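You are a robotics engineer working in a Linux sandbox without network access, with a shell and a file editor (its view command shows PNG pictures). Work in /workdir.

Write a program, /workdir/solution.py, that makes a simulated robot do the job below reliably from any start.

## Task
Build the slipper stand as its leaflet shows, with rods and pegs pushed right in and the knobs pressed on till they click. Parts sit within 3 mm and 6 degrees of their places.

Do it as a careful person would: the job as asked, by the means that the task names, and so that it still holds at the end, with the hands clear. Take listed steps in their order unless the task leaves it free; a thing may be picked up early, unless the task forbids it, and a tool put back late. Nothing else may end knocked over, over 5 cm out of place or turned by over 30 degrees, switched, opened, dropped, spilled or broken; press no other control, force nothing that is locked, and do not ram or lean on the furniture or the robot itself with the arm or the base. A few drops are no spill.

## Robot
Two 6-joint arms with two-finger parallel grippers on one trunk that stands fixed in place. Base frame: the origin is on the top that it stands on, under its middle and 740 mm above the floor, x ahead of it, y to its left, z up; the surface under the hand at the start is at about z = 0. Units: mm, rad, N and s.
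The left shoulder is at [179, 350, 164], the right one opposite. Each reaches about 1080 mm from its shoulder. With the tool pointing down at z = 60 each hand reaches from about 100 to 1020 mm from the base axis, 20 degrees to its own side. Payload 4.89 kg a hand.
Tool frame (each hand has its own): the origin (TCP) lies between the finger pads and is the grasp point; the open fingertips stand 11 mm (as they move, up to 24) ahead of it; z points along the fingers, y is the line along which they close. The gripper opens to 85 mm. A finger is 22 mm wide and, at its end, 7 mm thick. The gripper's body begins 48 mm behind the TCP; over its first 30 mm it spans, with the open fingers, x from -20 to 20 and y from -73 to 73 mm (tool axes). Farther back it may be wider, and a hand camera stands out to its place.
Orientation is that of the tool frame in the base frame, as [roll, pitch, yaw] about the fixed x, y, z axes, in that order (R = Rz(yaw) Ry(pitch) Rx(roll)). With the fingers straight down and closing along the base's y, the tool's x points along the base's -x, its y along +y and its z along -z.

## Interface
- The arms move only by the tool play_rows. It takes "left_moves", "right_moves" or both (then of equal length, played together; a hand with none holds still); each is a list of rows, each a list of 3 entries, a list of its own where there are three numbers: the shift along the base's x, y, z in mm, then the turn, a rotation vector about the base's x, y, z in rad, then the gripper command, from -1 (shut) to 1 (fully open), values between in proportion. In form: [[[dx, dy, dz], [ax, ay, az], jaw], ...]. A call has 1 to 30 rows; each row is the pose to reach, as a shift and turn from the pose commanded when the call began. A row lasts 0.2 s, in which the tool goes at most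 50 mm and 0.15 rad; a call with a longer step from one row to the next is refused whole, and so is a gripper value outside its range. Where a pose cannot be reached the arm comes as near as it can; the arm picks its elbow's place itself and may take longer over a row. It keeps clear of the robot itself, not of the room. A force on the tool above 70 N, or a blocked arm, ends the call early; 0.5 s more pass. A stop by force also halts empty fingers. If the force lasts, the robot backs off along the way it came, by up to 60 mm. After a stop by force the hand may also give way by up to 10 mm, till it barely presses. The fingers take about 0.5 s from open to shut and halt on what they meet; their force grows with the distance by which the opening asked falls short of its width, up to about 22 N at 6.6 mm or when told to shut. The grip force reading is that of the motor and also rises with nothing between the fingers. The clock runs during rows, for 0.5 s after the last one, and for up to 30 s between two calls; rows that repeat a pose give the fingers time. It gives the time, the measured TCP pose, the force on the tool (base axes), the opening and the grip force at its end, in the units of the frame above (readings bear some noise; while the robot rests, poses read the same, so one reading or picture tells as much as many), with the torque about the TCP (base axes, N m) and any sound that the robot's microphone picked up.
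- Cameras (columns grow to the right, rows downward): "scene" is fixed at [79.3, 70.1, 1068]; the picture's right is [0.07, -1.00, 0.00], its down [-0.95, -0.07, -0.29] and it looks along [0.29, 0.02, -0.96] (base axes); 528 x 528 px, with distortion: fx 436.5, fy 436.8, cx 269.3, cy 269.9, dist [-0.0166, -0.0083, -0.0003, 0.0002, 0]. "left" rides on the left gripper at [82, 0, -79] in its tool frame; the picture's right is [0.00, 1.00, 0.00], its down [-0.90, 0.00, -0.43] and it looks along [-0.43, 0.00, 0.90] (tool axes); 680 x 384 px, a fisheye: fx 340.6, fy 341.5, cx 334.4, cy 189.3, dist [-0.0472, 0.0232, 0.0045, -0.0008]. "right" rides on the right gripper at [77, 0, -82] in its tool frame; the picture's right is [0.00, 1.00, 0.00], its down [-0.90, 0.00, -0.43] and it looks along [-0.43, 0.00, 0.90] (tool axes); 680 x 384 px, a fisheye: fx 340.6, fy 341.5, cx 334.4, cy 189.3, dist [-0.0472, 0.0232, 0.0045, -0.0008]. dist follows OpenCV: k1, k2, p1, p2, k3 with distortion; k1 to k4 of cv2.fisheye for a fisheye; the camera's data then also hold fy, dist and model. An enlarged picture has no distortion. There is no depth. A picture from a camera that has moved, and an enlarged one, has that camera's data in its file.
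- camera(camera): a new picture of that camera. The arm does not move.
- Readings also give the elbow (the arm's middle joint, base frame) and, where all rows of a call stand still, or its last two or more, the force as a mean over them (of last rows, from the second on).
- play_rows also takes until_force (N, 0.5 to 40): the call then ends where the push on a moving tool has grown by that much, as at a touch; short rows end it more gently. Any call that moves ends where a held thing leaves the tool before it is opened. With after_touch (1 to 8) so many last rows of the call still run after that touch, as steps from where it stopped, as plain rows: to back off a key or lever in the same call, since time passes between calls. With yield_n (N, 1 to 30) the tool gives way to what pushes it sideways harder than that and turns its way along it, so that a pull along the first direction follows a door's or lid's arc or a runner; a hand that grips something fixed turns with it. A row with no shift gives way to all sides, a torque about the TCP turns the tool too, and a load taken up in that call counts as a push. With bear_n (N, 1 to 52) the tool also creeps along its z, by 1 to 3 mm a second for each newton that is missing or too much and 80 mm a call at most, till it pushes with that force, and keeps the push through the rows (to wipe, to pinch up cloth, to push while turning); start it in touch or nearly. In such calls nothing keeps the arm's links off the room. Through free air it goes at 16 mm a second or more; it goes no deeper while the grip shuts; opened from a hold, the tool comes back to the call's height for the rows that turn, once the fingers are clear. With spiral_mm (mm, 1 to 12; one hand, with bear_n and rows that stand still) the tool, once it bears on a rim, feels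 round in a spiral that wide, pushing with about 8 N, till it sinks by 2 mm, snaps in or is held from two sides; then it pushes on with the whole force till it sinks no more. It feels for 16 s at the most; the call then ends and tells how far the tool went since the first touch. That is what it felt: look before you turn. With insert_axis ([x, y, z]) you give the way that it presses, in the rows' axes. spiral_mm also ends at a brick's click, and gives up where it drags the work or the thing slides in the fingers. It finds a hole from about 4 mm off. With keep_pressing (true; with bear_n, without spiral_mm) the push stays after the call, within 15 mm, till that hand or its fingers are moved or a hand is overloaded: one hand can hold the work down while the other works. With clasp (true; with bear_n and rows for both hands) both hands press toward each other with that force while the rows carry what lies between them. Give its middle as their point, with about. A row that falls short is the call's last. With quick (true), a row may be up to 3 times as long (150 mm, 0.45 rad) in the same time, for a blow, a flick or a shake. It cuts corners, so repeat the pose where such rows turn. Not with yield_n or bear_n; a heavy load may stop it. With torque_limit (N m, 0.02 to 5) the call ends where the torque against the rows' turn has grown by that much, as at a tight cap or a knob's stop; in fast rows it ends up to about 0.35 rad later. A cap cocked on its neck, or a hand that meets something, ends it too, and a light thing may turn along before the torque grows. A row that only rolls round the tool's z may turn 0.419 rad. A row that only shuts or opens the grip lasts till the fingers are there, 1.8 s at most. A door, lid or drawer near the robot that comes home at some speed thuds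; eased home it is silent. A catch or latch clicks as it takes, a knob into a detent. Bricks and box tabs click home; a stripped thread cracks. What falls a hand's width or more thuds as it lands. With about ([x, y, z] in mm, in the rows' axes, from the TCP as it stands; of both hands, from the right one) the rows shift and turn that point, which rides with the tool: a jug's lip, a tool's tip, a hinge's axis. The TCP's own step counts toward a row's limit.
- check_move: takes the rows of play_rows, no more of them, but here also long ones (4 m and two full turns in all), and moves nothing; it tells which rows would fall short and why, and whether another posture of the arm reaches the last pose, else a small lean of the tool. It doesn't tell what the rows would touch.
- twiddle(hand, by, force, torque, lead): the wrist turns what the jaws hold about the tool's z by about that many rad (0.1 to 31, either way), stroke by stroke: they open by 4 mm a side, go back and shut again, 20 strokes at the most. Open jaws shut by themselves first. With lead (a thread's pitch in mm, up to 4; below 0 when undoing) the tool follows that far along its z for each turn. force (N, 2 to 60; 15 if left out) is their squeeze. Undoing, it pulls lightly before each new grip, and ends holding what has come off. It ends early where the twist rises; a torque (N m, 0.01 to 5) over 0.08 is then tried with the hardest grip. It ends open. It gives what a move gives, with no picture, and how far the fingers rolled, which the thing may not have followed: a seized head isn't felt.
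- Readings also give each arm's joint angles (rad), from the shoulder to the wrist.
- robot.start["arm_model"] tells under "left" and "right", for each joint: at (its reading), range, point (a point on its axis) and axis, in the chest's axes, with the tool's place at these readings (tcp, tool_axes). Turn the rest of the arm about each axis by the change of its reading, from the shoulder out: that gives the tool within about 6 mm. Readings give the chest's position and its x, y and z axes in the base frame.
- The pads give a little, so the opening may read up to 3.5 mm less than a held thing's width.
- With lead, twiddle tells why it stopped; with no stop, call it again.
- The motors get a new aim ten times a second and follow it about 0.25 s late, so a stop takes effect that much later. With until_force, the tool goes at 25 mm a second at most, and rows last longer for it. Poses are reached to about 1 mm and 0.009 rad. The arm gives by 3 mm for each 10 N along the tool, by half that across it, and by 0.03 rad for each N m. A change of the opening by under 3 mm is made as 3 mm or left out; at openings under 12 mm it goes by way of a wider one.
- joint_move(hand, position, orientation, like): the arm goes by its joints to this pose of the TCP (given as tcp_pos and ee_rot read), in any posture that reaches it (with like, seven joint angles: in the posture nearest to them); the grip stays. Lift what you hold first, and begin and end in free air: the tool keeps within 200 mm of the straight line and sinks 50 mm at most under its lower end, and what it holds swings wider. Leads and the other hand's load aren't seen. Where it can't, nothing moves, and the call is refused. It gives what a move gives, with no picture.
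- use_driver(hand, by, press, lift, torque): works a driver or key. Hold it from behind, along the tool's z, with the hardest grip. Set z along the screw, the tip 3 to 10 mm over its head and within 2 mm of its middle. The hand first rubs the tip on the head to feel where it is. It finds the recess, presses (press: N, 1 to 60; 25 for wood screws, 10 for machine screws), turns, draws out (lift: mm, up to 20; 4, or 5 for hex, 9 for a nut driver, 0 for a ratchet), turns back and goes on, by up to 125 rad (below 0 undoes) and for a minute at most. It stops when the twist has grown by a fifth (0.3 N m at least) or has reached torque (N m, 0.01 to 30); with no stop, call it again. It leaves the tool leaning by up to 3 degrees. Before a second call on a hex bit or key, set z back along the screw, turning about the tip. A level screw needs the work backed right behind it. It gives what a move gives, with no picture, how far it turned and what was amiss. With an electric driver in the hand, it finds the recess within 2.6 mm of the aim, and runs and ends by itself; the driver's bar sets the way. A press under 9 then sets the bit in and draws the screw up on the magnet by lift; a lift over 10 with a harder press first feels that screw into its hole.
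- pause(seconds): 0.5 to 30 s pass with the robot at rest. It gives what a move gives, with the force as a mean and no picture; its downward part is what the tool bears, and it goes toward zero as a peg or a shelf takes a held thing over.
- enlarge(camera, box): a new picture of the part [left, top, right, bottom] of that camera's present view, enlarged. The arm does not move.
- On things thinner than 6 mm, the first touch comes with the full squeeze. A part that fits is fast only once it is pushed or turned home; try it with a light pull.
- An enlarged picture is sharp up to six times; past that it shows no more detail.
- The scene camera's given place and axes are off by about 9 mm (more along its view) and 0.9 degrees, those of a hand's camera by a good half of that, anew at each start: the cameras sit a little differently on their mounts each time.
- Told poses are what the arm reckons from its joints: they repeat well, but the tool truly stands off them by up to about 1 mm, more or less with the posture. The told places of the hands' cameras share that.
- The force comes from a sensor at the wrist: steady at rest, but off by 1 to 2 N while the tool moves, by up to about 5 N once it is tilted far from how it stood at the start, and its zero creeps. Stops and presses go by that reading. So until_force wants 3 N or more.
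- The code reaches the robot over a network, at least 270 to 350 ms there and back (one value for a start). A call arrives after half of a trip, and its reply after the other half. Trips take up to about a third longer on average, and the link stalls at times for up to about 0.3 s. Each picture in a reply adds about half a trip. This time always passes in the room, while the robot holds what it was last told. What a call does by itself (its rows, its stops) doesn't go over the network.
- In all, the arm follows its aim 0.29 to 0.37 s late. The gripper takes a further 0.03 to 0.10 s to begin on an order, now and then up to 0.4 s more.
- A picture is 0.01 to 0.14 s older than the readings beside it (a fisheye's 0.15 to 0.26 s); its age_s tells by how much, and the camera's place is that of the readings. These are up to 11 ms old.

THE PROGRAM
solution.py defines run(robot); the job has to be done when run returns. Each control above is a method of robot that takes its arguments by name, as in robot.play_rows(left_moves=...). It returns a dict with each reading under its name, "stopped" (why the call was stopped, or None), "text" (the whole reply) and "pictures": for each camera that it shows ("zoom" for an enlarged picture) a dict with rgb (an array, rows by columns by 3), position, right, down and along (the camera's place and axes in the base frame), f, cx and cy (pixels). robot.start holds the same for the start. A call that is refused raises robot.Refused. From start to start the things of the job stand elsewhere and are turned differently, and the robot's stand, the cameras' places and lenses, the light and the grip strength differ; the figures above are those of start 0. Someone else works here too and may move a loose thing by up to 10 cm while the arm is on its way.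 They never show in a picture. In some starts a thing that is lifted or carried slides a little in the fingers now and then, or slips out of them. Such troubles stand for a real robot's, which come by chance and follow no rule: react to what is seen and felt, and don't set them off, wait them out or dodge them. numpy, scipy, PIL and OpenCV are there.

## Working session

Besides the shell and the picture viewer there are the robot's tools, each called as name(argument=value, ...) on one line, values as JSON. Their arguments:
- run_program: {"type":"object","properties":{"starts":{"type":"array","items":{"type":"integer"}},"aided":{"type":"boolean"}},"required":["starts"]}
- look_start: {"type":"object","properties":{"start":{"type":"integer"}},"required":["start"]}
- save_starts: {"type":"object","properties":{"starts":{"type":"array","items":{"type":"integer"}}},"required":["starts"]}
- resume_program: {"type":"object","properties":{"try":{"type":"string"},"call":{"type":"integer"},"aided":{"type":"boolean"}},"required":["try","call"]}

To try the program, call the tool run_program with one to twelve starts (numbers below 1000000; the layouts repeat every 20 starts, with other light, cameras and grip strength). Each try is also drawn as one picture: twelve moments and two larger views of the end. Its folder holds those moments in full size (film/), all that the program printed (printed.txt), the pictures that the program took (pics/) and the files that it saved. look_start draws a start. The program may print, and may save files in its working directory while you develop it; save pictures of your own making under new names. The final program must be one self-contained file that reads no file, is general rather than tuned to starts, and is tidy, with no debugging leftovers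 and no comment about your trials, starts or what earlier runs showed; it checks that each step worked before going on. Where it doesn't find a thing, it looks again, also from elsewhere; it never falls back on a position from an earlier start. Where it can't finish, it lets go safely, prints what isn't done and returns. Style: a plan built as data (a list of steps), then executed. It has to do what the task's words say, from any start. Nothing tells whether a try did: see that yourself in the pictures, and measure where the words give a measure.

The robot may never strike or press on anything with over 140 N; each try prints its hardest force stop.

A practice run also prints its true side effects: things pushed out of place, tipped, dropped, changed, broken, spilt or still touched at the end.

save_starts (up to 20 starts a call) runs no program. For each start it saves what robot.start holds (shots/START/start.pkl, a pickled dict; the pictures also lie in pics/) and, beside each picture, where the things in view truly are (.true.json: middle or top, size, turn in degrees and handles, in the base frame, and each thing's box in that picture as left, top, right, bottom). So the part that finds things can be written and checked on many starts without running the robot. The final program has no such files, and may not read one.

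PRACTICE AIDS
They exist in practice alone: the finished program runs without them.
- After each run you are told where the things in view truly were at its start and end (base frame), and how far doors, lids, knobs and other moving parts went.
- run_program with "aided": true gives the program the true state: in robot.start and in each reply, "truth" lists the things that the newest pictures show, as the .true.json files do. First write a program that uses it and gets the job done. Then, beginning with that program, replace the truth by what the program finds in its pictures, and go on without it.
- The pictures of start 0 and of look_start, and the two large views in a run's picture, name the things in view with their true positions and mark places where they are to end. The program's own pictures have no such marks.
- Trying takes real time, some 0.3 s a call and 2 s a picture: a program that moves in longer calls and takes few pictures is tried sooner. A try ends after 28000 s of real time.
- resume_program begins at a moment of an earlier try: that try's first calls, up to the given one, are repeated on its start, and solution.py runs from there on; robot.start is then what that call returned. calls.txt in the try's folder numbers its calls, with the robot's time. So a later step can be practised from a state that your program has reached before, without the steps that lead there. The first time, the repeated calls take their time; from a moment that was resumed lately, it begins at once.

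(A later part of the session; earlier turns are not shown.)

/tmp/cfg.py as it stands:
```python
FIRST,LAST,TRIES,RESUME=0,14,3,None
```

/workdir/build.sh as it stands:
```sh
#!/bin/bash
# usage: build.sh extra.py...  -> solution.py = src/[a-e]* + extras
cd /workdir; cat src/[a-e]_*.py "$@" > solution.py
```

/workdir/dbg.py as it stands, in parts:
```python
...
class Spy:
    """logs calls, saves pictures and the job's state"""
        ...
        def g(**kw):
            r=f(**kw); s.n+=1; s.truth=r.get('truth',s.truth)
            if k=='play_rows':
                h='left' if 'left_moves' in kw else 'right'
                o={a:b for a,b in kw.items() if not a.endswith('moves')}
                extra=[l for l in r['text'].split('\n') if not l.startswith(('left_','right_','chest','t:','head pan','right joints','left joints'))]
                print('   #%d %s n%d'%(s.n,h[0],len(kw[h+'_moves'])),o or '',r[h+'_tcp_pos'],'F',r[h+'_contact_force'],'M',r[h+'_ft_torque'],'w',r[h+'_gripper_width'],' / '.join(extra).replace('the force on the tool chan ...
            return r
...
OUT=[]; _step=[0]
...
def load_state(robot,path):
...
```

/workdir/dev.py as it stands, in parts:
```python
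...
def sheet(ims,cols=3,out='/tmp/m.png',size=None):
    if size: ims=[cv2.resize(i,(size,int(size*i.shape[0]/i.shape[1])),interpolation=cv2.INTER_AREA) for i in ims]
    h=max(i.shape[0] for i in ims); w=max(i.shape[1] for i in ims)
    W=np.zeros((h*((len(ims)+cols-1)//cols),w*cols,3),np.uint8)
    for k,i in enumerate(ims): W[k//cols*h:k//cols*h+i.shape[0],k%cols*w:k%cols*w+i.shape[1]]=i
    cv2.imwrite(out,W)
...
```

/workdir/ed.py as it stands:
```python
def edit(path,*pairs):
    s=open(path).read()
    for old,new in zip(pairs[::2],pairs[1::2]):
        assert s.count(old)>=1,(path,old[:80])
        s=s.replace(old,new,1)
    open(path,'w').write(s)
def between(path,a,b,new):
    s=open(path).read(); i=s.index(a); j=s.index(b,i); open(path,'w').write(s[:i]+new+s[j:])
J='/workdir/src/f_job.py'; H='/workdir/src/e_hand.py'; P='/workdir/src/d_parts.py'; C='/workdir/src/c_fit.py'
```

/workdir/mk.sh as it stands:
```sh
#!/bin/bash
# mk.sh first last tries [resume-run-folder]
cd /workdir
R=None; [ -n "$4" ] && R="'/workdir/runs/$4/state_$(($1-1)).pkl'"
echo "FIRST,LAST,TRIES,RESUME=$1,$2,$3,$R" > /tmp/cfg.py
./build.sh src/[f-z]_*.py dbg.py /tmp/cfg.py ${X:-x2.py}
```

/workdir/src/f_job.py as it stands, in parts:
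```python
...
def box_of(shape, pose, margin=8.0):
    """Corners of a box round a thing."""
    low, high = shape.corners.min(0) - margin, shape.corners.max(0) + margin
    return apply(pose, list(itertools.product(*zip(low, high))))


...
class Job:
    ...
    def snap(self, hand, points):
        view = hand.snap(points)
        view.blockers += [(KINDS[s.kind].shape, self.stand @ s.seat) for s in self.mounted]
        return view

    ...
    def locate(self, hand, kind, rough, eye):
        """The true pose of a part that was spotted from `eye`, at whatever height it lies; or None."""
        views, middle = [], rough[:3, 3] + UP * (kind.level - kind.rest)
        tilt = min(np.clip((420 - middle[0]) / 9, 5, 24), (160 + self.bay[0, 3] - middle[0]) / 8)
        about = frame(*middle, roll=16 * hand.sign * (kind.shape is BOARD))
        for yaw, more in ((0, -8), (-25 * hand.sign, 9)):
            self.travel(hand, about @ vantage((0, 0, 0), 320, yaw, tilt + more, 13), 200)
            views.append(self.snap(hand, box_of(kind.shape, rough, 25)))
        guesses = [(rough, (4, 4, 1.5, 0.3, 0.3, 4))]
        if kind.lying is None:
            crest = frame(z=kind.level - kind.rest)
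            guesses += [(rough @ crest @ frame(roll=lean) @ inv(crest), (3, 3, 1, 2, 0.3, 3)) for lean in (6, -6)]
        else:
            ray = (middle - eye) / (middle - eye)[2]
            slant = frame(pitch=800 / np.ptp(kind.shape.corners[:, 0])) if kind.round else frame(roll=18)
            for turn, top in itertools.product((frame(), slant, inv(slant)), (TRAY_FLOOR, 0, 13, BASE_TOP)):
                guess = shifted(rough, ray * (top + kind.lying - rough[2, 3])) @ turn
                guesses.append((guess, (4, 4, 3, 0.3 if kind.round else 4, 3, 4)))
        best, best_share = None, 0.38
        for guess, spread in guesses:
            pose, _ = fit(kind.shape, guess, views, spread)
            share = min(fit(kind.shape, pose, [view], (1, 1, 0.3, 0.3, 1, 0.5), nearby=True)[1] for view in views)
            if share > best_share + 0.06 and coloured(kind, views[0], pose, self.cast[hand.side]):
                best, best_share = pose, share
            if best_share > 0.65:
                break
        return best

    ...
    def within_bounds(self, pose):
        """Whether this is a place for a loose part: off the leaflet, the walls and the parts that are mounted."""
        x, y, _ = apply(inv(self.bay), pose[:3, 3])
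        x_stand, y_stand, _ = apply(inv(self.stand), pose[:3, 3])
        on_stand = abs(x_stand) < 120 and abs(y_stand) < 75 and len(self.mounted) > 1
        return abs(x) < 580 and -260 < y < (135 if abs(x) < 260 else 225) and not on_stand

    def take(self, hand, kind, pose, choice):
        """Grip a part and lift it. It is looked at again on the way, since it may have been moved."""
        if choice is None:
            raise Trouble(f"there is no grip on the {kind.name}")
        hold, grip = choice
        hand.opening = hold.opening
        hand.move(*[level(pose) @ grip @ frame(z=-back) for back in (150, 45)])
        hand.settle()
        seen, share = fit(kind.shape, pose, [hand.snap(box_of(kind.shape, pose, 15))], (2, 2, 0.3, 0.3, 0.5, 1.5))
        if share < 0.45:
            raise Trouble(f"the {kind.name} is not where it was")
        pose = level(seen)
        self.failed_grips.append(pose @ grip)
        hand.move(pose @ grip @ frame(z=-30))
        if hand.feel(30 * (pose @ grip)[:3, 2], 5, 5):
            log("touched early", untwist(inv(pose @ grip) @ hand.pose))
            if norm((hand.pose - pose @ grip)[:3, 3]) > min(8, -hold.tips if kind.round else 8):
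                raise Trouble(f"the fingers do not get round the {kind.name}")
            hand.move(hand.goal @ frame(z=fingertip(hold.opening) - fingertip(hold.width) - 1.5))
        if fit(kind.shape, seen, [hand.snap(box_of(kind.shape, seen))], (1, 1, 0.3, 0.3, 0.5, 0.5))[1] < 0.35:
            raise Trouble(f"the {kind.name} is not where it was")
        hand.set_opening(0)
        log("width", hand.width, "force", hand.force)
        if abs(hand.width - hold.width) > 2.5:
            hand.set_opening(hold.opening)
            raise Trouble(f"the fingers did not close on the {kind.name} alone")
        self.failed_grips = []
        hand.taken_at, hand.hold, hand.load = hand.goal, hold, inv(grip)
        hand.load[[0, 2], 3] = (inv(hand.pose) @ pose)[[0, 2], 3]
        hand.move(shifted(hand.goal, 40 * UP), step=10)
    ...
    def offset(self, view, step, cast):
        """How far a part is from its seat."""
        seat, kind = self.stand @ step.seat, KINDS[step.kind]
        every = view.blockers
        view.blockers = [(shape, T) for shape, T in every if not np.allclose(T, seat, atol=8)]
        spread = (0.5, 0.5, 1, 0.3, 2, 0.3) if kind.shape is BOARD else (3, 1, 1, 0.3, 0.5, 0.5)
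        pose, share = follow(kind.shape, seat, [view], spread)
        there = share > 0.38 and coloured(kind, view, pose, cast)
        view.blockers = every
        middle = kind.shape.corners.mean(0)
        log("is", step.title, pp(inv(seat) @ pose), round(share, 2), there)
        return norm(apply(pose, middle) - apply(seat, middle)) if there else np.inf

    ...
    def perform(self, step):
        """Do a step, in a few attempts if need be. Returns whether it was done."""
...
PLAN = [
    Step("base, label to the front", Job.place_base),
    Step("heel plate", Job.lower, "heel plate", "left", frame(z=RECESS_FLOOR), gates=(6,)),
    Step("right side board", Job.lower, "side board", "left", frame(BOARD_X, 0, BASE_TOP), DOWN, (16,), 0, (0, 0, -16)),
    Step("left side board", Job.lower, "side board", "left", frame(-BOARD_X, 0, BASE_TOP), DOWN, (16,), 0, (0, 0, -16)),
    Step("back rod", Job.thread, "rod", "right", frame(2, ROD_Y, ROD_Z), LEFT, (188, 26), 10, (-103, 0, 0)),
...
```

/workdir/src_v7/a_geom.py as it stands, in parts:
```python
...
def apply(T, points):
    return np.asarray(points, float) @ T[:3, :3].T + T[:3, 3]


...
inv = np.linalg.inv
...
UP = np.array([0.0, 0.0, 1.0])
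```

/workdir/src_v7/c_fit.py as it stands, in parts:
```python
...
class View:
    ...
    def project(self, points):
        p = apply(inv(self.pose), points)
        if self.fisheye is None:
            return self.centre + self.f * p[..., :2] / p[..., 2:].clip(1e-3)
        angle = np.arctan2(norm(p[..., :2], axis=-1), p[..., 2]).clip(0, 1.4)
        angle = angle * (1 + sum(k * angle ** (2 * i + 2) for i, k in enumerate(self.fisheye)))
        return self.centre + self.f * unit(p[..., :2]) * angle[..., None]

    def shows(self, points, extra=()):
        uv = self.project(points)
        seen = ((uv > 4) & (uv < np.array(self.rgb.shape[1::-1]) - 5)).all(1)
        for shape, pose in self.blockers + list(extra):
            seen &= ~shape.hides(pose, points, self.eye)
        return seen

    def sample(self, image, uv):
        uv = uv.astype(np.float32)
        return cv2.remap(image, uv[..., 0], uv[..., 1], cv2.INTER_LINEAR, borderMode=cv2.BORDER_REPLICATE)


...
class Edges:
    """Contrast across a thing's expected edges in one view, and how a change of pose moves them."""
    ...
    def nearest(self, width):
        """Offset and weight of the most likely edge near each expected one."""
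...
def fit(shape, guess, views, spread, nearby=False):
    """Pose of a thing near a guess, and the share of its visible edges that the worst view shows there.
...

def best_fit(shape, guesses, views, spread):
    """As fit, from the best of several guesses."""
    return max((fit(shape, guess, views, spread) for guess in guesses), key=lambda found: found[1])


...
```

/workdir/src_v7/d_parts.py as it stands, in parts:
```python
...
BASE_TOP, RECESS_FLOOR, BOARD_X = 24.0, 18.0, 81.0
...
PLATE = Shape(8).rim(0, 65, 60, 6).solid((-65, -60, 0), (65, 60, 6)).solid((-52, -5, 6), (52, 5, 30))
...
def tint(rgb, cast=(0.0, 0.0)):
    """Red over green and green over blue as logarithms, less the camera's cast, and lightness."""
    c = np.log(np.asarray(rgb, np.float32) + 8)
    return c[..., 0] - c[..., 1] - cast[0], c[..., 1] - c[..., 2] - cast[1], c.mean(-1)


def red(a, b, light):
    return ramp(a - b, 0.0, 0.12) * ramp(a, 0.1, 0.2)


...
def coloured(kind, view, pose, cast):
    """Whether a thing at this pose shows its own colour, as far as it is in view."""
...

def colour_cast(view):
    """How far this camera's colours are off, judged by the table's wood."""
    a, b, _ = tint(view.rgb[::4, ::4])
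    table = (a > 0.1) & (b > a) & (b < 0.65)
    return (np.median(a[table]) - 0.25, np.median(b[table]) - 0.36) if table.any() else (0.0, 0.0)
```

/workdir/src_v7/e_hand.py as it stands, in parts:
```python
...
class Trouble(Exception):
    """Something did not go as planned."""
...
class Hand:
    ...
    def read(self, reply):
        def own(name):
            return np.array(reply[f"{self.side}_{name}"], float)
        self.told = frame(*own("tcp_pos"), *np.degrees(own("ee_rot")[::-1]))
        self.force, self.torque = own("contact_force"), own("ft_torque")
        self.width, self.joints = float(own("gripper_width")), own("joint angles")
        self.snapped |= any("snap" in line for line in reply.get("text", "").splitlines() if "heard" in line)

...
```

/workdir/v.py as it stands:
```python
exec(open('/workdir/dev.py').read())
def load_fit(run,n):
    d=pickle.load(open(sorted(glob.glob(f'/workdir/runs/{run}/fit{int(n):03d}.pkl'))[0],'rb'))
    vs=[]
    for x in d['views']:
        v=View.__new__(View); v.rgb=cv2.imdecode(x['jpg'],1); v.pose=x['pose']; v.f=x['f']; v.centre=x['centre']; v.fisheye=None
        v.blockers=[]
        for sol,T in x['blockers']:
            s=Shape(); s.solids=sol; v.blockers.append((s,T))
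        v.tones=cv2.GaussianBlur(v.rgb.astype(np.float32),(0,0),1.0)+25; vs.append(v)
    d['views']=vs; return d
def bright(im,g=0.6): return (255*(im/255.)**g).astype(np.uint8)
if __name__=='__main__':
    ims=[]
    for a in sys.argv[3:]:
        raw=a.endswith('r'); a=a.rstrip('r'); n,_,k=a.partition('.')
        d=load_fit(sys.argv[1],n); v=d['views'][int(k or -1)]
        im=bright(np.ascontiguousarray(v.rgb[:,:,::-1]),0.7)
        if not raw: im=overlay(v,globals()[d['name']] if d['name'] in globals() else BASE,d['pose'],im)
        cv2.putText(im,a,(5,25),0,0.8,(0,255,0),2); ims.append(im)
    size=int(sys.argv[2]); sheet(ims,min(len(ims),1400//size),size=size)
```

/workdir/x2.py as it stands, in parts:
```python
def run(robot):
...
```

```bash
cd /workdir && cat > t16.py <<'E'
import re
exec(open('/workdir/v.py').read().split("if __name__")[0])
from multiprocessing import Pool
def dirshare(shape,pose,v):
    e=Edges(v,shape,pose,3)
    if not len(e.world): return (0,0,0,0)
    w=e.nearest(max(.5,1.5*e.pixel))[1]>0.1
    L=e.by_pose[:,:2]**2
    return tuple(w@L/L.sum(0))+tuple(L.sum(0))
def one(run):
    out=[]; lines=open(f'runs/{run}/printed.txt').read().split('\n'); state=None; k=0
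    for i,l in enumerate(lines):
        if l.startswith('grip'): state='take'; k=0
        if l.startswith(('width','TROUBLE')): state=None
        m=re.match(r'\s+fit(\d+) (\w+)',l)
        tag=None
        if m and state=='take': k+=1; tag='take%d'%k
        if m and lines[i+1].startswith('load '): tag='load'
        if tag:
            d=load_fit(run,m[1]); out.append((m[2],tag,run,m[1],d['share'],*dirshare(globals()[m[2]],d['pose'],d['views'][0])))
    return out
if __name__=='__main__':
    runs=[os.path.basename(d) for d in sorted(glob.glob('runs/05[1256]*'))]
    R=sum(Pool(8).map(one,runs),[]); pickle.dump(R,open('/tmp/R.pkl','wb'))
    for name in ('PLATE','RAIL','BOARD','ROD','KNOB','PEG','SIGN'):
        for tag in ('take1','take2','load'):
            r=[x for x in R if x[:2]==(name,tag)]; a=np.array([x[4:] for x in r])
            print(name,tag,len(r),'share',np.percentile(a[:,0],[0,5,50]),'x',np.percentile(a[:,1],[0,5,50]),'y',np.percentile(a[:,2],[0,5,50]),'n',np.median(a[:,3:],0))
            if name in('PLATE','RAIL'): print('    ',[(x[2][-9:],x[3],round(x[4],2),round(x[5],2),round(x[6],2)) for x in sorted(r,key=lambda x:min(x[5:7]))[:5]])
E
python t16.py 2>&1 | sed 's/np.float64//g'
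```

```text
PLATE take1 40 share [0.41 0.57 1.  ] x [0.   0.43 1.  ] y [0.51 0.64 1.  ] n [18.27 21.81]
     [('_start209', '053', 0.41, (0.0), (0.76)), ('_start216', '097', 0.47, (0.09), (0.76)), ('_start117', '063', 0.74, (0.45), (0.96)), ('_start206', '082', 0.58, (0.7), (0.51)), ('2_start34', '058', 0.77, (0.84), (0.64))]
PLATE take2 38 share [0.38 0.66 0.91] x [0.   0.6  0.84] y [0.12 0.7  1.  ] n [16.38 15.23]
     [('_start216', '098', 0.38, (0.0), (0.7)), ('_start237', '083', 0.5, (0.85), (0.12)), ('_start234', '043', 0.78, (0.47), (1.0)), ('1_start18', '063', 0.82, (0.63), (1.0)), ('51_start5', '046', 0.77, (0.64), (1.0))]
PLATE load 76 share [0.5  0.79 0.97] x [0.6  0.71 0.93] y [0.2  0.75 1.  ] n [15.15 15.05]
     [('_start216', '100', 0.5, (0.84), (0.2)), ('_start216', '103', 0.69, (0.91), (0.39)), ('_start202', '104', 0.85, (0.6), (1.0)), ('_start219', '080', 0.67, (0.61), (0.75)), ('2_start12', '057', 0.86, (0.67), (1.0))]
RAIL take1 38 share [0.88 0.92 0.97] x [0.64 0.65 0.84] y [0.84 0.93 0.97] n [16.58 90.24]
     [('_start201', '212', 0.99, (0.64), (0.98)), ('_start200', '204', 0.93, (0.64), (0.92)), ('52_start5', '183', 0.92, (0.65), (0.97)), ('51_start5', '215', 0.93, (0.65), (0.97)), ('_start211', '194', 0.96, (0.73), (0.98))]
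RAIL take2 35 share [0.81 0.88 0.95] x [0.56 0.62 0.95] y [0.83 0.86 0.94] n [10.41 73.55]
     [('_start213', '173', 0.81, (0.56), (0.83)), ('_start201', '213', 0.97, (0.62), (0.96)), ('_start202', '233', 0.92, (0.62), (0.93)), ('_start200', '205', 0.94, (0.65), (0.93)), ('_start215', '178', 0.91, (0.71), (0.93))]
RAIL load 70 share [0.81 0.84 0.92] x [0.45 0.7  1.  ] y [0.77 0.84 0.91] n [10.39 53.89]
     [('_start219', '214', 0.87, (0.45), (0.85)), ('_start200', '206', 0.86, (0.62), (0.96)), ('_start200', '207', 0.86, (0.62), (0.96)), ('51_start9', '251', 0.89, (0.69), (0.85)), ('_start208', '217', 0.87, (0.71), (0.9))]
BOARD take1 78 share [0.55 0.63 0.78] x [0.55 0.64 0.74] y [0.5  0.73 0.84] n [88.83 37.84]
BOARD take2 78 share [0.53 0.69 0.78] x [0.52 0.58 0.71] y [0.64 0.87 0.91] n [72.31 39.01]
BOARD load 152 share [0.52 0.76 0.86] x [0.48 0.67 0.82] y [0.6  0.84 0.92] n [73.15 35.02]
ROD take1 96 share [0.62 0.66 0.88] x [0.49 0.54 0.76] y [0.52 0.7  0.91] n [ 9.03 56.07]
ROD take2 96 share [0.7  0.76 0.82] x [0.41 0.48 0.59] y [0.51 0.77 0.88] n [ 6.48 34.03]
ROD load 150 share [0.56 0.73 0.88] x [0.21 0.73 0.89] y [0.47 0.72 0.87] n [ 5.53 16.61]
KNOB take1 158 share [0.61 0.77 0.97] x [0.57 0.67 0.96] y [0.59 0.82 0.98] n [29.77 14.2 ]
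KNOB take2 152 share [0.49 0.64 0.95] x [0.55 0.6  0.94] y [0.48 0.64 0.94] n [30.23 14.61]
KNOB load 141 share [0.81 0.85 0.91] x [0.84 0.9  0.97] y [0.56 0.63 0.79] n [17.85 15.78]
PEG take1 94 share [0.69 0.85 0.96] x [0.39 0.83 1.  ] y [0.81 0.88 0.95] n [13.85 36.26]
PEG take2 94 share [0.75 0.85 0.98] x [0.55 0.79 1.  ] y [0.82 0.88 0.97] n [10.18 35.6 ]
PEG load 124 share [0.78 0.9  0.96] x [0.7  0.93 1.  ] y [0.71 0.86 0.94] n [10.12 29.29]
SIGN take1 33 share [0.78 0.83 0.97] x [0.38 0.39 0.78] y [0.79 0.84 1.  ] n [ 4.93 60.98]
SIGN take2 32 share [0.6  0.77 0.94] x [0.03 0.41 0.58] y [0.61 0.8  0.94] n [ 4.46 72.76]
SIGN load 74 share [0.67 0.73 0.92] x [0.45 0.58 1.  ] y [0.63 0.71 0.92] n [ 4.38 40.83]
```

```bash
cd /workdir && python - <<'E'
from ed import *
edit(C,
'''def best_fit(shape, guesses, views, spread):''',
'''def ends_show(shape, pose, view):
    """Whether a thing's edges across its x show too. One that has slid along its x still shows the others."""
    edges = Edges(view, shape, pose, 3)
    across = edges.by_pose[:, 0] ** 2
    return (edges.nearest(max(0.5, 1.5 * edges.pixel))[1] > 0.1) @ across > 0.3 * across.sum()


def best_fit(shape, guesses, views, spread):''')
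edit(P,
'''def colour_cast(view):''',
'''def recess_shows(view, seat, cast):
    """Whether the base's red shows at a corner of the heel plate's seat."""
    for x, y in itertools.product((-59, 59), (-54, 54)):
        points = apply(seat, list(itertools.product((x - 1, x, x + 1), (y - 1, y, y + 1), (6,))))
        if view.shows(points).all() and red(*tint(view.sample(view.rgb, view.project(points[None])), cast)).min() > 0.5:
            return True
    return False


def colour_cast(view):''')
edit(J,
'''    def take(self, hand, kind, pose, choice):
''','''    def sight_again(self, hand, kind, pose, spread, least):
        """The pose of a part that the hand is about to grip; it may have been moved meanwhile."""
        view = hand.snap(box_of(kind.shape, pose, 15))
        pose, share = fit(kind.shape, pose, [view], spread)
        if share < least or (kind.lying is not None and not ends_show(kind.shape, pose, view)):
            raise Trouble(f"the {kind.name} is not where it was")
        return pose

    def take(self, hand, kind, pose, choice):
''',
'''        """Grip a part and lift it. It is looked at again on the way, since it may have been moved."""''',
'''        """Grip a part and lift it."""''',
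'''        seen, share = fit(kind.shape, pose, [hand.snap(box_of(kind.shape, pose, 15))], (2, 2, 0.3, 0.3, 0.5, 1.5))
        if share < 0.45:
            raise Trouble(f"the {kind.name} is not where it was")
''','''        seen = self.sight_again(hand, kind, pose, (2, 2, 0.3, 0.3, 0.5, 1.5), 0.45)
''',
'''        if fit(kind.shape, seen, [hand.snap(box_of(kind.shape, seen))], (1, 1, 0.3, 0.3, 0.5, 0.5))[1] < 0.35:
            raise Trouble(f"the {kind.name} is not where it was")
''','''        self.sight_again(hand, kind, seen, (1, 1, 0.3, 0.3, 0.5, 0.5), 0.35)
''',
'''        there = share > 0.38 and coloured(kind, view, pose, cast)
''','''        there = share > 0.38 and coloured(kind, view, pose, cast)
        there = there and not (kind.shape is PLATE and recess_shows(view, seat, cast))
''')
E
cat > t17.py <<'E'
import re
exec(open('/workdir/v.py').read().split("if __name__")[0])
from multiprocessing import Pool
def one(run):
    out=[]; lines=open(f'runs/{run}/printed.txt').read().split('\n')
    for i,l in enumerate(lines):
        m=re.match(r'\s+fit(\d+) (\w+)',l)
        if m and lines[i+1].startswith('is heel plate'):
            d=load_fit(run,m[1]); v=d['views'][0]; seat=d['guess']; cast=colour_cast(v); r=[]
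            for x, y in itertools.product((-59, 59), (-54, 54)):
                points = apply(seat, list(itertools.product((x - 1, x, x + 1), (y - 1, y, y + 1), (6,))))
                r.append(round(float(red(*tint(v.sample(v.rgb, v.project(points[None])), cast)).min()),2) if v.shows(points).all() else -1)
            out.append((run[-7:],m[1],r))
    return out
if __name__=='__main__':
    runs=[os.path.basename(d) for d in sorted(glob.glob('runs/05[1256]*'))]
    R=sum(Pool(8).map(one,runs),[]); print(len(R)); print([x for x in R if max(x[2])>0]); print(R[:6])
E
python t17.py; grep -n "STATE 0" runs/056_start216/printed.txt; sed -n 80,84p runs/056_start216/calls.txt | cut -c1-100;  sed -n 104,110p runs/056_start216/calls.txt | cut -c1-100
```

```text
67
[('tart216', '108', [0.0, 0.0, 1.0, 1.0])]
[('_start1', '069', [0.0, 0.0, 0.0, 0.0]), ('tart114', '051', [0.0, 0.0, 0.0, 0.0]), ('tart117', '082', [0.0, 0.0, 0.0, 0.0]), ('start12', '059', [0.0, 0.0, 0.0, 0.0]), ('start14', '050', [0.0, 0.0, 0.0, 0.0]), ('start18', '071', [0.0, 0.0, 0.0, 0.0])]
162:STATE 0 after call 81
80 142.5 s play_rows
81 142.9 s enlarge
82 148.0 s play_rows
83 148.3 s enlarge
84 151.7 s play_rows
104 181.7 s play_rows
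105 199.7 s play_rows
106 201.8 s play_rows
107 203.2 s play_rows
108 204.4 s joint_move
109 208.7 s play_rows
110 209.1 s enlarge
```

```bash
cd /workdir && cat > x13.py <<'E'
def run(robot):
    import traceback
    job=load_state(Spy(robot),RESUME)
    h=job.left; h.read(robot.start); h.aim=h.told; h.aim_known=False; h.opening=40
    job.mounted=[PLAN[1]]
    try:
        for i,step in enumerate(PLAN):
            if i<FIRST or i>LAST: continue
            if not job.perform(step): OUT.append('GAVE UP'); break
    except Exception: print(traceback.format_exc()[-900:]); OUT.append('CRASH')
    print(' '*2600); print(OUT)
E
X=x13.py ./mk.sh 1 3 3 056_start216
```

```text
(no output)
```

resume_program(try="056_start216", call=107)

```text
start 216: the program ran to its end; ended at 452 s after 126 calls; force stops 0; side effects: none; picture: runs/057_start216/film.png
truly, at the start (base frame, mm): slipper stand base middle [221.0, 122.0, 12.0], turned 84.0 degrees; heel plate middle [361.0, 371.0, 20.0], turned -88.0 degrees; cross rail middle [363.0, -199.0, 20.0], turned -88.0 degrees; slipper sign middle [431.0, -136.0, 22.0], turned -88.0 degrees; side board middle [349.0, 543.0, 86.0], turned -88.0 degrees; brass rod middle [253.0, -206.0, 22.0], turned 2.0 degrees; side board middle [352.0, 483.0, 86.0], turned -88.0 degrees; brass rod middle [298.0, -204.0, 22.0], turned 2.0 degrees; locking peg middle [436.0, -276.0, 22.0], turned -169.0 degrees; rod knob middle [231.0, 509.0, 22.0], turned 3.0 degrees; rod knob middle [234.0, 439.0, 22.0], turned 3.0 degrees; rod tray middle [345.0, -200.0, 10.0], turned -88.0 degrees; board tray middle [319.0, 430.0, 11.0], turned -88.0 degrees; slipper stand leaflet middle [554.0, 124.0, 133.0], turned -88.0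 degrees
truly, at the end (base frame, mm): slipper stand base middle [341.0, 120.0, 12.0], turned -87.0 degrees; heel plate middle [339.0, 141.0, 37.0], turned -87.0 degrees; cross rail middle [363.0, -199.0, 20.0], turned -88.0 degrees; slipper sign middle [431.0, -136.0, 22.0], turned -88.0 degrees; side board middle [349.0, 543.0, 86.0], turned -88.0 degrees; brass rod middle [253.0, -206.0, 22.0], turned 2.0 degrees; locking peg middle [237.0, 346.0, 22.0], turned -177.0 degrees; side board middle [352.0, 483.0, 86.0], turned -88.0 degrees; brass rod middle [298.0, -204.0, 22.0], turned 2.0 degrees; locking peg middle [436.0, -276.0, 22.0], turned -169.0 degrees; rod knob middle [231.0, 509.0, 22.0], turned 3.0 degrees; rod knob middle [234.0, 439.0, 22.0], turned 3.0 degrees; board tray middle [319.0, 430.0, 11.0], turned -88.0 degrees; rod tray middle [345.0, -200.0, 10.0], turned -88.0 degrees; slipper stand leaflet middle [554.0, 124.0, 133.0], turned -88.0 degrees
                                                                                                                                                                                                                                                                                                                                                                                                                                                                                                                                                                                                                                                                                                                                                                                                                                                                                                                                                                                                                                                                                                                                                                                                                                                                                                                                                                                                                                                                  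                                                                                                                                                                                                                                                                                                                                                                                                                                                                                                                                                                                                                                                                                                                                                                                                                                                                     
['1:heel plate is not in its seat', '1:fingers do not get round heel plate', '1:fingers do not get round heel plate', '1:fingers do not get round heel plate', '1:fingers do not get round heel plate', '1:fingers do not get round heel plate', 'GAVE UP']
```

```bash
cd /workdir && sed -E 's/M \[[^]]*\]//; s/  +/ /g' runs/057_start216/printed.txt | cut -c1-170 | head -70
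```

```text
=== step 1 heel plate
settle False [0. 0. 0.]
 #83 l n17 [299.2, 115.8, 303.1] F [-0.1, 0.1, 0.9] w 85.1 
 fit001 BASE~ (341.4 120.1 -0.2|y-87.0 p0.0 r-0.0) 0.48
 fit002 BASE (340.3 120.1 -0.3|y-86.9 p0.0 r-0.0) 0.78
 fit003 PLATE~ (340.2 119.1 19.3|y-87.1 p0.4 r0.2) 0.76
 fit004 PLATE (340.5 119.1 19.0|y-87.0 p0.5 r0.1) 0.73
is heel plate (0.9 -0.1 1.3|y-0.2 p0.4 r0.2) 0.76 False
 #85 l n5 [303.6, 142.2, 302.7] F [-0.2, 0.0, 1.0] w 85.1 
 fit005 BASE~ (340.4 120.1 -0.1|y-86.9 p0.0 r0.0) 0.79
 fit006 BASE (340.4 120.1 -0.1|y-86.9 p0.0 r0.0) 0.78
 fit007 PLATE~ (340.5 119.8 19.6|y-87.0 p0.2 r0.2) 0.66
 fit008 PLATE (340.5 119.7 19.6|y-87.0 p0.2 r0.2) 0.68
is heel plate (0.4 0.1 1.6|y-0.1 p0.2 r0.2) 0.66 False
 #87 l n7 [299.8, 101.5, 302.7] F [-0.1, -0.1, 1.1] w 85.1 
 fit009 BASE~ (340.4 119.8 -0.4|y-86.9 p-0.0 r-0.0) 0.82
 fit010 BASE (340.4 119.8 -0.4|y-86.9 p-0.0 r-0.0) 0.82
 fit011 PLATE~ (340.5 118.8 19.5|y-87.1 p0.2 r0.3) 0.69
 fit012 PLATE (340.5 118.8 19.3|y-87.0 p0.2 r0.3) 0.68
is heel plate (1.0 -0.0 1.5|y-0.1 p0.2 r0.3) 0.69 False
 #89 l n7 [409.7, 119.3, 422.2] F [-0.1, -0.5, -1.4] w 85.1 
found heel plate [(0.87, '(337.4 143.8 5.0|y93.1 p0.0 r0.0)')]
 #91 l n5 [350.0, 142.6, 241.9] F [0.3, -0.1, 0.0] w 85.1 
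 #93 l n6 [410.3, 109.1, 228.5] F [-0.4, -0.5, -1.8] w 85.1 
 fit013 PLATE (339.7 146.4 5.3|y-87.2 p0.0 r0.0) 0.57
 fit014 PLATE~ (339.7 146.3 5.3|y-87.0 p0.2 r0.1) 1.00
 fit015 PLATE~ (340.2 146.6 5.3|y-87.0 p0.5 r0.1) 0.91
 fit016 PLATE (339.7 146.4 4.7|y-87.3 p0.6 r0.5) 0.57
 fit017 PLATE~ (339.6 146.3 4.7|y-87.2 p0.6 r0.6) 1.00
 fit018 PLATE~ (340.1 146.8 4.7|y-86.9 p0.7 r0.6) 0.86
 fit019 PLATE (339.9 147.0 1.5|y-87.3 p1.9 r1.9) 0.19
 fit020 PLATE~ (339.9 146.8 1.5|y-87.2 p2.1 r2.0) 0.96
 fit021 PLATE~ (340.3 147.5 1.5|y-87.1 p2.0 r2.0) 0.86
 fit022 PLATE (339.4 142.8 19.5|y-87.0 p3.2 r0.7) 0.49
 fit023 PLATE~ (339.4 142.9 19.5|y-87.1 p3.1 r0.8) 0.96
 fit024 PLATE~ (339.1 142.6 19.3|y-86.9 p2.9 r0.9) 1.00
heel plate: the heel plate is not in its seat
TROUBLE the heel plate is not in its seat
 #97 l n11 [379.6, 432.7, 330.1] F [-0.2, -0.1, 0.1] w 85.1 
=== step 1 heel plate
 #98 l n7 [407.7, 141.7, 422.5] F [0.1, -0.3, -1.6] w 85.1 
found heel plate [(0.87, '(337.9 142.8 5.0|y93.1 p0.0 r0.0)')]
 #100 l n5 [350.6, 141.3, 242.3] F [-0.1, 0.0, 0.4] w 85.1 
 #102 l n6 [410.1, 108.0, 228.3] F [-0.2, -0.2, -1.5] w 85.1 
 fit025 PLATE (340.1 146.7 3.8|y-87.0 p0.0 r-0.0) 0.52
 fit026 PLATE~ (339.6 146.5 3.8|y-87.1 p0.4 r0.0) 0.69
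 fit027 PLATE~ (340.3 146.8 3.8|y-86.9 p1.3 r0.0) 0.85
grip (0.0 0.0 32.8|y-0.0 p0.0 r180.0) 391
 #105 l n20 [340.4, 145.5, 81.7] F [-0.4, -0.1, 0.5] w 40.0 
 fit028 PLATE (346.3 144.1 3.7|y-87.2 p0.2 r0.0) 0.65
 #107 l n1 [346.7, 143.1, 66.3] F [-0.6, 0.1, 0.4] w 40.0 
 #108 l n6 {'until_force': 5} [346.8, 143.1, 51.0] F [0.2, -0.1, 1.3] w 40.0 stopped in row 5 (left hand): TOUCH
touched early [ -0.19 -0.04 -14.44 0. 0. -0. ]
heel plate: the fingers do not get round the heel plate
TROUBLE the fingers do not get round the heel plate
 #111 l n3 [346.8, 143.1, 51.0] F [-0.1, 0.1, 0.3] w 47.9 
 #112 l n9 {'until_force': 15} [346.2, 143.0, 100.6] F [-0.2, -0.3, 0.1] w 47.9 
 #113 l n20 {'until_force': 15} [346.2, 143.4, 218.9] F [-0.2, -0.6, 0.5] w 47.9 
 #114 l n2 {'until_force': 15} [346.5, 143.2, 230.4] F [-0.4, -0.3, 0.1] w 47.9 
settle False [-0.27 0.29 0. ]
 #116 l n15 [380.2, 433.4, 329.5] F [-0.4, -0.3, 0.3] w 47.9 
 #117 l n8 [409.0, 118.6, 422.6] F [-0.4, -0.4, -1.6] w 47.9 
 fit029 BASE (340.2 119.6 0.2|y-86.9 p0.0 r-0.0) 0.85
 fit030 BASE (443.4 70.4 -0.0|y-25.9 p0.0 r0.0) 0.29
 fit031 BASE (340.2 119.6 0.2|y-86.9 p0.0 r-0.0) 0.86
stand (340.2 119.6 0.2|y-86.9 p0.0 r-0.0)
 #119 l n4 [296.6, 115.8, 303.6] F [-0.3, 0.0, 1.6] w 85.1 
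 fit032 BASE~ (340.1 120.0 -0.1|y-86.9 p0.0 r0.0) 0.81
 fit033 BASE (340.1 120.0 -0.2|y-86.9 p0.0 r0.0) 0.81
 #121 l n9 [379.9, 432.5, 329.9] F [-0.4, -0.4, 0.5] w 85.1 
```

```bash
cd /workdir && python - <<'E'
from ed import *
edit(J,
'''                guesses.append((guess, (4, 4, 3, 0.3 if kind.round else 4, 3, 4)))
''','''                guesses.append((guess, (4, 4, 3, 0.3 if kind.round else 4, 3, 4)))
            guesses = [g for g in guesses if g[0][2, 3] > RECESS_FLOOR or not self.over_stand(rough)]
''',
'''        x, y, _ = apply(inv(self.bay), pose[:3, 3])
        x_stand, y_stand, _ = apply(inv(self.stand), pose[:3, 3])
        on_stand = abs(x_stand) < 120 and abs(y_stand) < 75 and len(self.mounted) > 1
        return abs(x) < 580 and -260 < y < (135 if abs(x) < 260 else 225) and not on_stand
''','''        x, y, _ = apply(inv(self.bay), pose[:3, 3])
        among_mounted = self.over_stand(pose) and len(self.mounted) > 1
        return abs(x) < 580 and -260 < y < (135 if abs(x) < 260 else 225) and not among_mounted

    def over_stand(self, pose):
        x, y, _ = apply(inv(self.stand), pose[:3, 3])
        return abs(x) < 120 and abs(y) < 75
''')
E
X=x13.py ./mk.sh 1 3 3 056_start216
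```

```text
(no output)
```

resume_program(try="056_start216", call=107)

```text
start 216: the program ran to its end; ended at 369 s after 102 calls; force stops 0; side effects: none; picture: runs/058_start216/film.png
truly, at the start (base frame, mm): slipper stand base middle [221.0, 122.0, 12.0], turned 84.0 degrees; heel plate middle [361.0, 371.0, 20.0], turned -88.0 degrees; cross rail middle [363.0, -199.0, 20.0], turned -88.0 degrees; slipper sign middle [431.0, -136.0, 22.0], turned -88.0 degrees; side board middle [349.0, 543.0, 86.0], turned -88.0 degrees; brass rod middle [253.0, -206.0, 22.0], turned 2.0 degrees; side board middle [352.0, 483.0, 86.0], turned -88.0 degrees; brass rod middle [298.0, -204.0, 22.0], turned 2.0 degrees; locking peg middle [436.0, -276.0, 22.0], turned -169.0 degrees; rod knob middle [231.0, 509.0, 22.0], turned 3.0 degrees; rod knob middle [234.0, 439.0, 22.0], turned 3.0 degrees; rod tray middle [345.0, -200.0, 10.0], turned -88.0 degrees; board tray middle [319.0, 430.0, 11.0], turned -88.0 degrees; slipper stand leaflet middle [554.0, 124.0, 133.0], turned -88.0 degrees
truly, at the end (base frame, mm): slipper stand base middle [341.0, 120.0, 12.0], turned -87.0 degrees; heel plate middle [340.0, 120.0, 33.0], turned -87.0 degrees; cross rail middle [363.0, -199.0, 20.0], turned -88.0 degrees; slipper sign middle [431.0, -136.0, 22.0], turned -88.0 degrees; side board middle [336.0, 201.0, 88.0], turned -87.0 degrees; brass rod middle [253.0, -206.0, 22.0], turned 2.0 degrees; locking peg middle [238.0, 346.0, 22.0], turned -178.0 degrees; side board middle [345.0, 39.0, 88.0], turned -87.0 degrees; brass rod middle [298.0, -204.0, 22.0], turned 2.0 degrees; locking peg middle [436.0, -276.0, 22.0], turned -169.0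 degrees; rod knob middle [231.0, 509.0, 22.0], turned 3.0 degrees; rod knob middle [234.0, 439.0, 22.0], turned 3.0 degrees; slipper stand leaflet middle [554.0, 124.0, 133.0], turned -88.0 degrees; rod tray middle [345.0, -200.0, 10.0], turned -88.0 degrees; board tray middle [319.0, 430.0, 11.0], turned -88.0 degrees
                                                                                                                                                                                                                                                                                                                                                                                                                                                                                                                                                                                                                                                                                                                                                                                                                                                                                                                                                                                                                                                                                                                                                                                                                                                                                                                                                                                                                                                                                                                                                                                                                                                                                                                                                                                                                                                                                                                                                                                                                                                                                                                                                              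                                                                                                                                                                                                                                                                                                                                                                                                 
['1:heel plate is not in its seat']
```

```bash
cd /workdir && ./mk.sh 1 3 3 056_start216
```

```text
(no output)
```

resume_program(try="056_start216", call=81)

```text
start 216: the program ran to its end; ended at 1007 s after 511 calls; force stops 0; side effects: none; picture: runs/059_start216/film.png
truly, at the start (base frame, mm): slipper stand base middle [221.0, 122.0, 12.0], turned 84.0 degrees; heel plate middle [361.0, 371.0, 20.0], turned -88.0 degrees; cross rail middle [363.0, -199.0, 20.0], turned -88.0 degrees; slipper sign middle [431.0, -136.0, 22.0], turned -88.0 degrees; side board middle [349.0, 543.0, 86.0], turned -88.0 degrees; brass rod middle [253.0, -206.0, 22.0], turned 2.0 degrees; side board middle [352.0, 483.0, 86.0], turned -88.0 degrees; brass rod middle [298.0, -204.0, 22.0], turned 2.0 degrees; locking peg middle [436.0, -276.0, 22.0], turned -169.0 degrees; rod knob middle [231.0, 509.0, 22.0], turned 3.0 degrees; rod knob middle [234.0, 439.0, 22.0], turned 3.0 degrees; rod tray middle [345.0, -200.0, 10.0], turned -88.0 degrees; board tray middle [319.0, 430.0, 11.0], turned -88.0 degrees; slipper stand leaflet middle [554.0, 124.0, 133.0], turned -88.0 degrees
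truly, at the end (base frame, mm): slipper stand base middle [343.0, 119.0, 12.0], turned -87.0 degrees; heel plate middle [342.0, 119.0, 33.0], turned -87.0 degrees; cross rail middle [363.0, -199.0, 20.0], turned -88.0 degrees; slipper sign middle [431.0, -136.0, 22.0], turned -88.0 degrees; side board middle [314.0, 432.0, 24.0], turned 99.0 degrees; brass rod middle [253.0, -206.0, 22.0], turned 2.0 degrees; locking peg middle [238.0, 346.0, 22.0], turned -178.0 degrees; side board middle [347.0, 38.0, 88.0], turned -87.0 degrees; brass rod middle [298.0, -204.0, 22.0], turned 2.0 degrees; locking peg middle [436.0, -276.0, 22.0], turned -169.0 degrees; rod knob middle [231.0, 509.0, 22.0], turned 3.0 degrees; rod knob middle [233.0, 438.0, 22.0], turned -6.0 degrees; board tray middle [319.0, 430.0, 11.0], turned -88.0 degrees; rod tray middle [345.0, -200.0, 10.0], turned -88.0 degrees; slipper stand leaflet middle [554.0, 124.0, 133.0], turned -88.0 degrees
                                                                                                                                                                                                                                                                                                                                                                                                                                                                                                                                                                                                                                                                                                                                                                                                                                                                                                                                                                                                                                                                                                                                                                                                                                                                                                                                                                                                                                                                            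                                                                                                                                                                                                                                                                                                                                                                                                                                                                                                                                                                                                                                                                                                                                                                                        
['1:heel plate is not where it was', '3:left hand was stopped: stopped in row 5 (left hand): held th', '3:left hand was stopped: out of reach', '3:left hand was stopped: out of reach', '3:left hand was stopped: out of reach', '3:left hand was stopped: out of reach', '3:left hand was stopped: out of reach', 'GAVE UP']
```

```bash
cd /workdir && ls runs/059_start216/pics | sed -n 1,200p | tr '\n' ' ' | cut -c1-900; echo; grep -nE "left the tool" -A6 runs/059_start216/printed.txt | cut -c1-150; cat src/b_shape.py; sed -n 1,64p src/a_geom.py
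```

```text
103_zoom.json 103_zoom.png 106_zoom.json 106_zoom.png 108_zoom.json 108_zoom.png 110_zoom.json 110_zoom.png 114_zoom.json 114_zoom.png 123_zoom.json 123_zoom.png 126_zoom.json 126_zoom.png 128_zoom.json 128_zoom.png 131_zoom.json 131_zoom.png 135_zoom.json 135_zoom.png 142_zoom.json 142_zoom.png 144_zoom.json 144_zoom.png 153_zoom.json 153_zoom.png 155_zoom.json 155_zoom.png 158_zoom.json 158_zoom.png 160_zoom.json 160_zoom.png 164_zoom.json 164_zoom.png 168_zoom.json 168_zoom.png 174_zoom.json 174_zoom.png 177_zoom.json 177_zoom.png 186_zoom.json 186_zoom.png 188_zoom.json 188_zoom.png 190_zoom.json 190_zoom.png 192_zoom.json 192_zoom.png 197_zoom.json 197_zoom.png 200_zoom.json 200_zoom.png 211_zoom.json 211_zoom.png 213_zoom.json 213_zoom.png 215_zoom.json 215_zoom.png 218_zoom.json 218_zoom.png 220_zoom.json 220_zoom.png 222_zoom.json 222_zoom.png 224_zoom.json 224_zoom.png 226_zoom.

146:   #170 l n10  [344.0, 394.8, 230.3] F [-0.5, -0.3, 0.4] M [0.02, -0.06, -0.01] w 0.0 stopped in row 5 (left hand): the held thing left the tool; 
147:left side board: the left hand was stopped: stopped in row 5 (left hand): the held thing left the tool; the commanded pose is now the measured one
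148:TROUBLE the left hand was stopped: stopped in row 5 (left hand): the held thing left the tool; the commanded pose is now the measured one
149-settle False [0.1 0.  0. ]
150-   #174 l n15  [380.8, 432.8, 329.9] F [-0.7, -0.5, 0.3] M [0.07, -0.1, -0.01] w 0.0 
151-=== step 3 left side board
152-   #175 l n3  [412.5, 394.4, 422.4] F [-0.3, -0.7, -1.1] M [0.09, 0.06, -0.06] w 0.0 
153-found side board [(0.49, '(270.2 403.5 22.0|y176.8 p0.0 r0.0)'), (0.48, '(223.7 456.0 22.0|y2.0 p0.0 r0.0)'), (0.48, '(226.7 363.0 22.0|y2.0 p0.0 
154-   #177 l n4  [288.3, 300.3, 346.8] F [-0.2, -0.8, -1.1] M [0.15, 0.05, -0.05] w 0.0 
# ---------------------------------------------------------------- shapes


class Shape:
    """The edges by which a thing is recognised, and convex solids that hide what lies behind."""

    def __init__(self, step=8.0):
        self.step = step
        self.points, self.tangents = np.zeros((0, 3)), np.zeros((0, 3))
        self.tubes, self.solids, self.corners = [], [], np.zeros((0, 3))

    def _add(self, points, tangents):
        self.points = np.vstack([self.points, points])
        self.tangents = np.vstack([self.tangents, np.broadcast_to(tangents, points.shape)])

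    def line(self, a, b):
        a, b = np.array(a, float), np.array(b, float)
        n = max(2, round(norm(b - a) / self.step))
        self._add(a + np.outer((np.arange(n) + 1) / (n + 1), b - a), unit(b - a))
        return self

    def loop(self, corners):
        for a, b in zip(corners, corners[1:] + corners[:1]):
            self.line(a, b)
        return self

    def rim(self, x, half_x, half_y, z):
        """A level rectangle."""
        return self.loop([(x + i * half_x, j * half_y, z) for i, j in ((-1, -1), (1, -1), (1, 1), (-1, 1))])

    def ring(self, x, y, z, radius):
        """A circle about an axis along x."""
        a = np.linspace(0, 2 * np.pi, max(12, round(2.5 * np.pi * radius / self.step)), endpoint=False)
        self._add(np.c_[0 * a + x, y + radius * np.cos(a), z + radius * np.sin(a)],
                  np.c_[0 * a, -np.sin(a), np.cos(a)])
        return self

    def solid(self, low, high):
        self.solids.append((np.vstack([np.eye(3), -np.eye(3)]), np.r_[high, np.negative(low)] - 0.25))
        self.corners = np.vstack([self.corners, list(itertools.product(*zip(low, high)))])
        return self

    def block(self, half_x, half_y, z0, z1, top=True, foot=True):
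        for z in [z1] * top + [z0] * foot:
            self.rim(0, half_x, half_y, z)
        for i, j in itertools.product((-1, 1), repeat=2):
            self.line((i * half_x, j * half_y, z0), (i * half_x, j * half_y, z1))
        return self.solid((-half_x, -half_y, z0), (half_x, half_y, z1))

    def tube(self, x0, x1, radius, outlined=True):
        """A cylinder on the x axis."""
        self.tubes += [(x0, x1, radius)] * outlined
        a = np.arange(12) * np.pi / 6
        normals = np.vstack([np.c_[0 * a, np.cos(a), np.sin(a)], [1, 0, 0], [-1, 0, 0]])
        self.solids.append((normals, np.r_[0 * a + 0.93 * radius, x1 - 0.2, -x0 - 0.2]))
        self.corners = np.vstack([self.corners, list(itertools.product((x0, x1), *[(-radius, radius)] * 2))])
        return self

    def outline(self, eye):
        """Points on the edges and their directions, for an eye given in the thing's frame."""
        points, tangents = [self.points], [self.tangents]
        for x0, x1, radius in self.tubes:
            n = max(4, round((x1 - x0) / self.step))
            x = x0 + (x1 - x0) * (np.arange(n) + 0.5) / n
            aside = np.arccos(min(1.0, radius / norm(eye[1:])))
            for a in np.arctan2(eye[2], eye[1]) + np.array([-aside, aside]):
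                points.append(np.c_[x, 0 * x + radius * np.cos(a), 0 * x + radius * np.sin(a)])
                tangents.append(np.tile([1.0, 0, 0], (n, 1)))
        return np.vstack(points), np.vstack(tangents)

    def hides(self, pose, points, eye):
        """Which of the points the thing at this pose hides from the eye."""
        local = inv(pose)
        start, end = apply(local, points), apply(local, eye)
        hidden = np.zeros(len(points), bool)
        for normals, offsets in self.solids:
            rate = (end - start) @ normals.T + 1e-9
            t = (offsets - start @ normals.T) / rate
            hidden |= np.where(rate < 0, t, 0).max(1).clip(0) < np.where(rate > 0, t, 1).min(1).clip(None, 1)
        return hidden


"""Builds the slipper stand as its leaflet shows.

The hands' cameras find each part by its colour and outline and measure its pose by fitting its edges.
PLAN, at the end, lists the steps. Each one fetches a part, lines it up by sight, puts it in by feel and
checks it; a step that fails is begun again from what the cameras then show.
"""
import itertools
from dataclasses import dataclass
from typing import Callable

import cv2
import numpy as np
from scipy.optimize import least_squares
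from scipy.spatial.transform import Rotation

# ---------------------------------------------------------------- frames (mm, 4x4 matrices)


def frame(x=0.0, y=0.0, z=0.0, yaw=0.0, pitch=0.0, roll=0.0):
    """A frame from its origin and its turns about z, y and x in degrees."""
    T = np.eye(4)
    T[:3, :3] = Rotation.from_euler("ZYX", [yaw, pitch, roll], degrees=True).as_matrix()
    T[:3, 3] = x, y, z
    return T


def twist(d):
    """A frame from a shift and a rotation vector."""
    T = np.eye(4)
    T[:3, :3] = Rotation.from_rotvec(d[3:6]).as_matrix()
    T[:3, 3] = d[:3]
    return T


def untwist(T):
    return np.r_[T[:3, 3], Rotation.from_matrix(T[:3, :3]).as_rotvec()]


def shifted(T, d):
    T = T.copy()
    T[:3, 3] += d
    return T


def apply(T, points):
    return np.asarray(points, float) @ T[:3, :3].T + T[:3, 3]


def heading(T):
    return np.degrees(np.arctan2(T[1, 0], T[0, 0]))


def wrap(angle, period=360.0):
    return (angle + period / 2) % period - period / 2


def unit(v):
    return v / (np.linalg.norm(v, axis=-1, keepdims=True) + 1e-12)


inv = np.linalg.inv
norm = np.linalg.norm
UP = np.array([0.0, 0.0, 1.0])
```

```bash
cd /workdir && python - <<'E'
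exec(open('dev.py').read())
fs=[sorted(glob.glob(f'runs/{r}/pics/*_zoom.png')) for r in('059_start216','056_start216')]
def pick(f,n): return [x for x in f if int(os.path.basename(x).split('_')[0])>=n]
a=sorted(pick(fs[0],175),key=lambda x:int(os.path.basename(x).split('_')[0]))[:3]; b=sorted(pick(fs[1],163),key=lambda x:int(os.path.basename(x).split('_')[0]))[:3]
print(a,b)
sheet([cv2.imread(x) for x in a+b],3,size=460)
E
sed -n 166,176p runs/059_start216/calls.txt; sed -n 155,164p runs/056_start216/calls.txt; ls runs/059_start216/*.pkl | grep state; grep STATE runs/059_start216/printed.txt
```

```text
['runs/059_start216/pics/177_zoom.png', 'runs/059_start216/pics/186_zoom.png', 'runs/059_start216/pics/188_zoom.png'] ['runs/056_start216/pics/170_zoom.png', 'runs/056_start216/pics/172_zoom.png', 'runs/056_start216/pics/175_zoom.png']
166 290.3 s enlarge
167 292.4 s play_rows
168 294.2 s play_rows
169 295.5 s pause
170 297.3 s play_rows
171 298.6 s pause
172 300.0 s pause
173 301.2 s joint_move
174 305.2 s play_rows
175 306.8 s play_rows
176 307.2 s enlarge
155 299.8 s play_rows
156 301.2 s pause
157 303.1 s play_rows
158 304.4 s pause
159 305.9 s pause
160 307.0 s joint_move
161 310.9 s play_rows
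162 312.5 s play_rows
163 312.9 s enlarge
164 316.3 s play_rows
runs/059_start216/state_1.pkl
runs/059_start216/state_2.pkl
STATE 1 after call 124
STATE 2 after call 153
```

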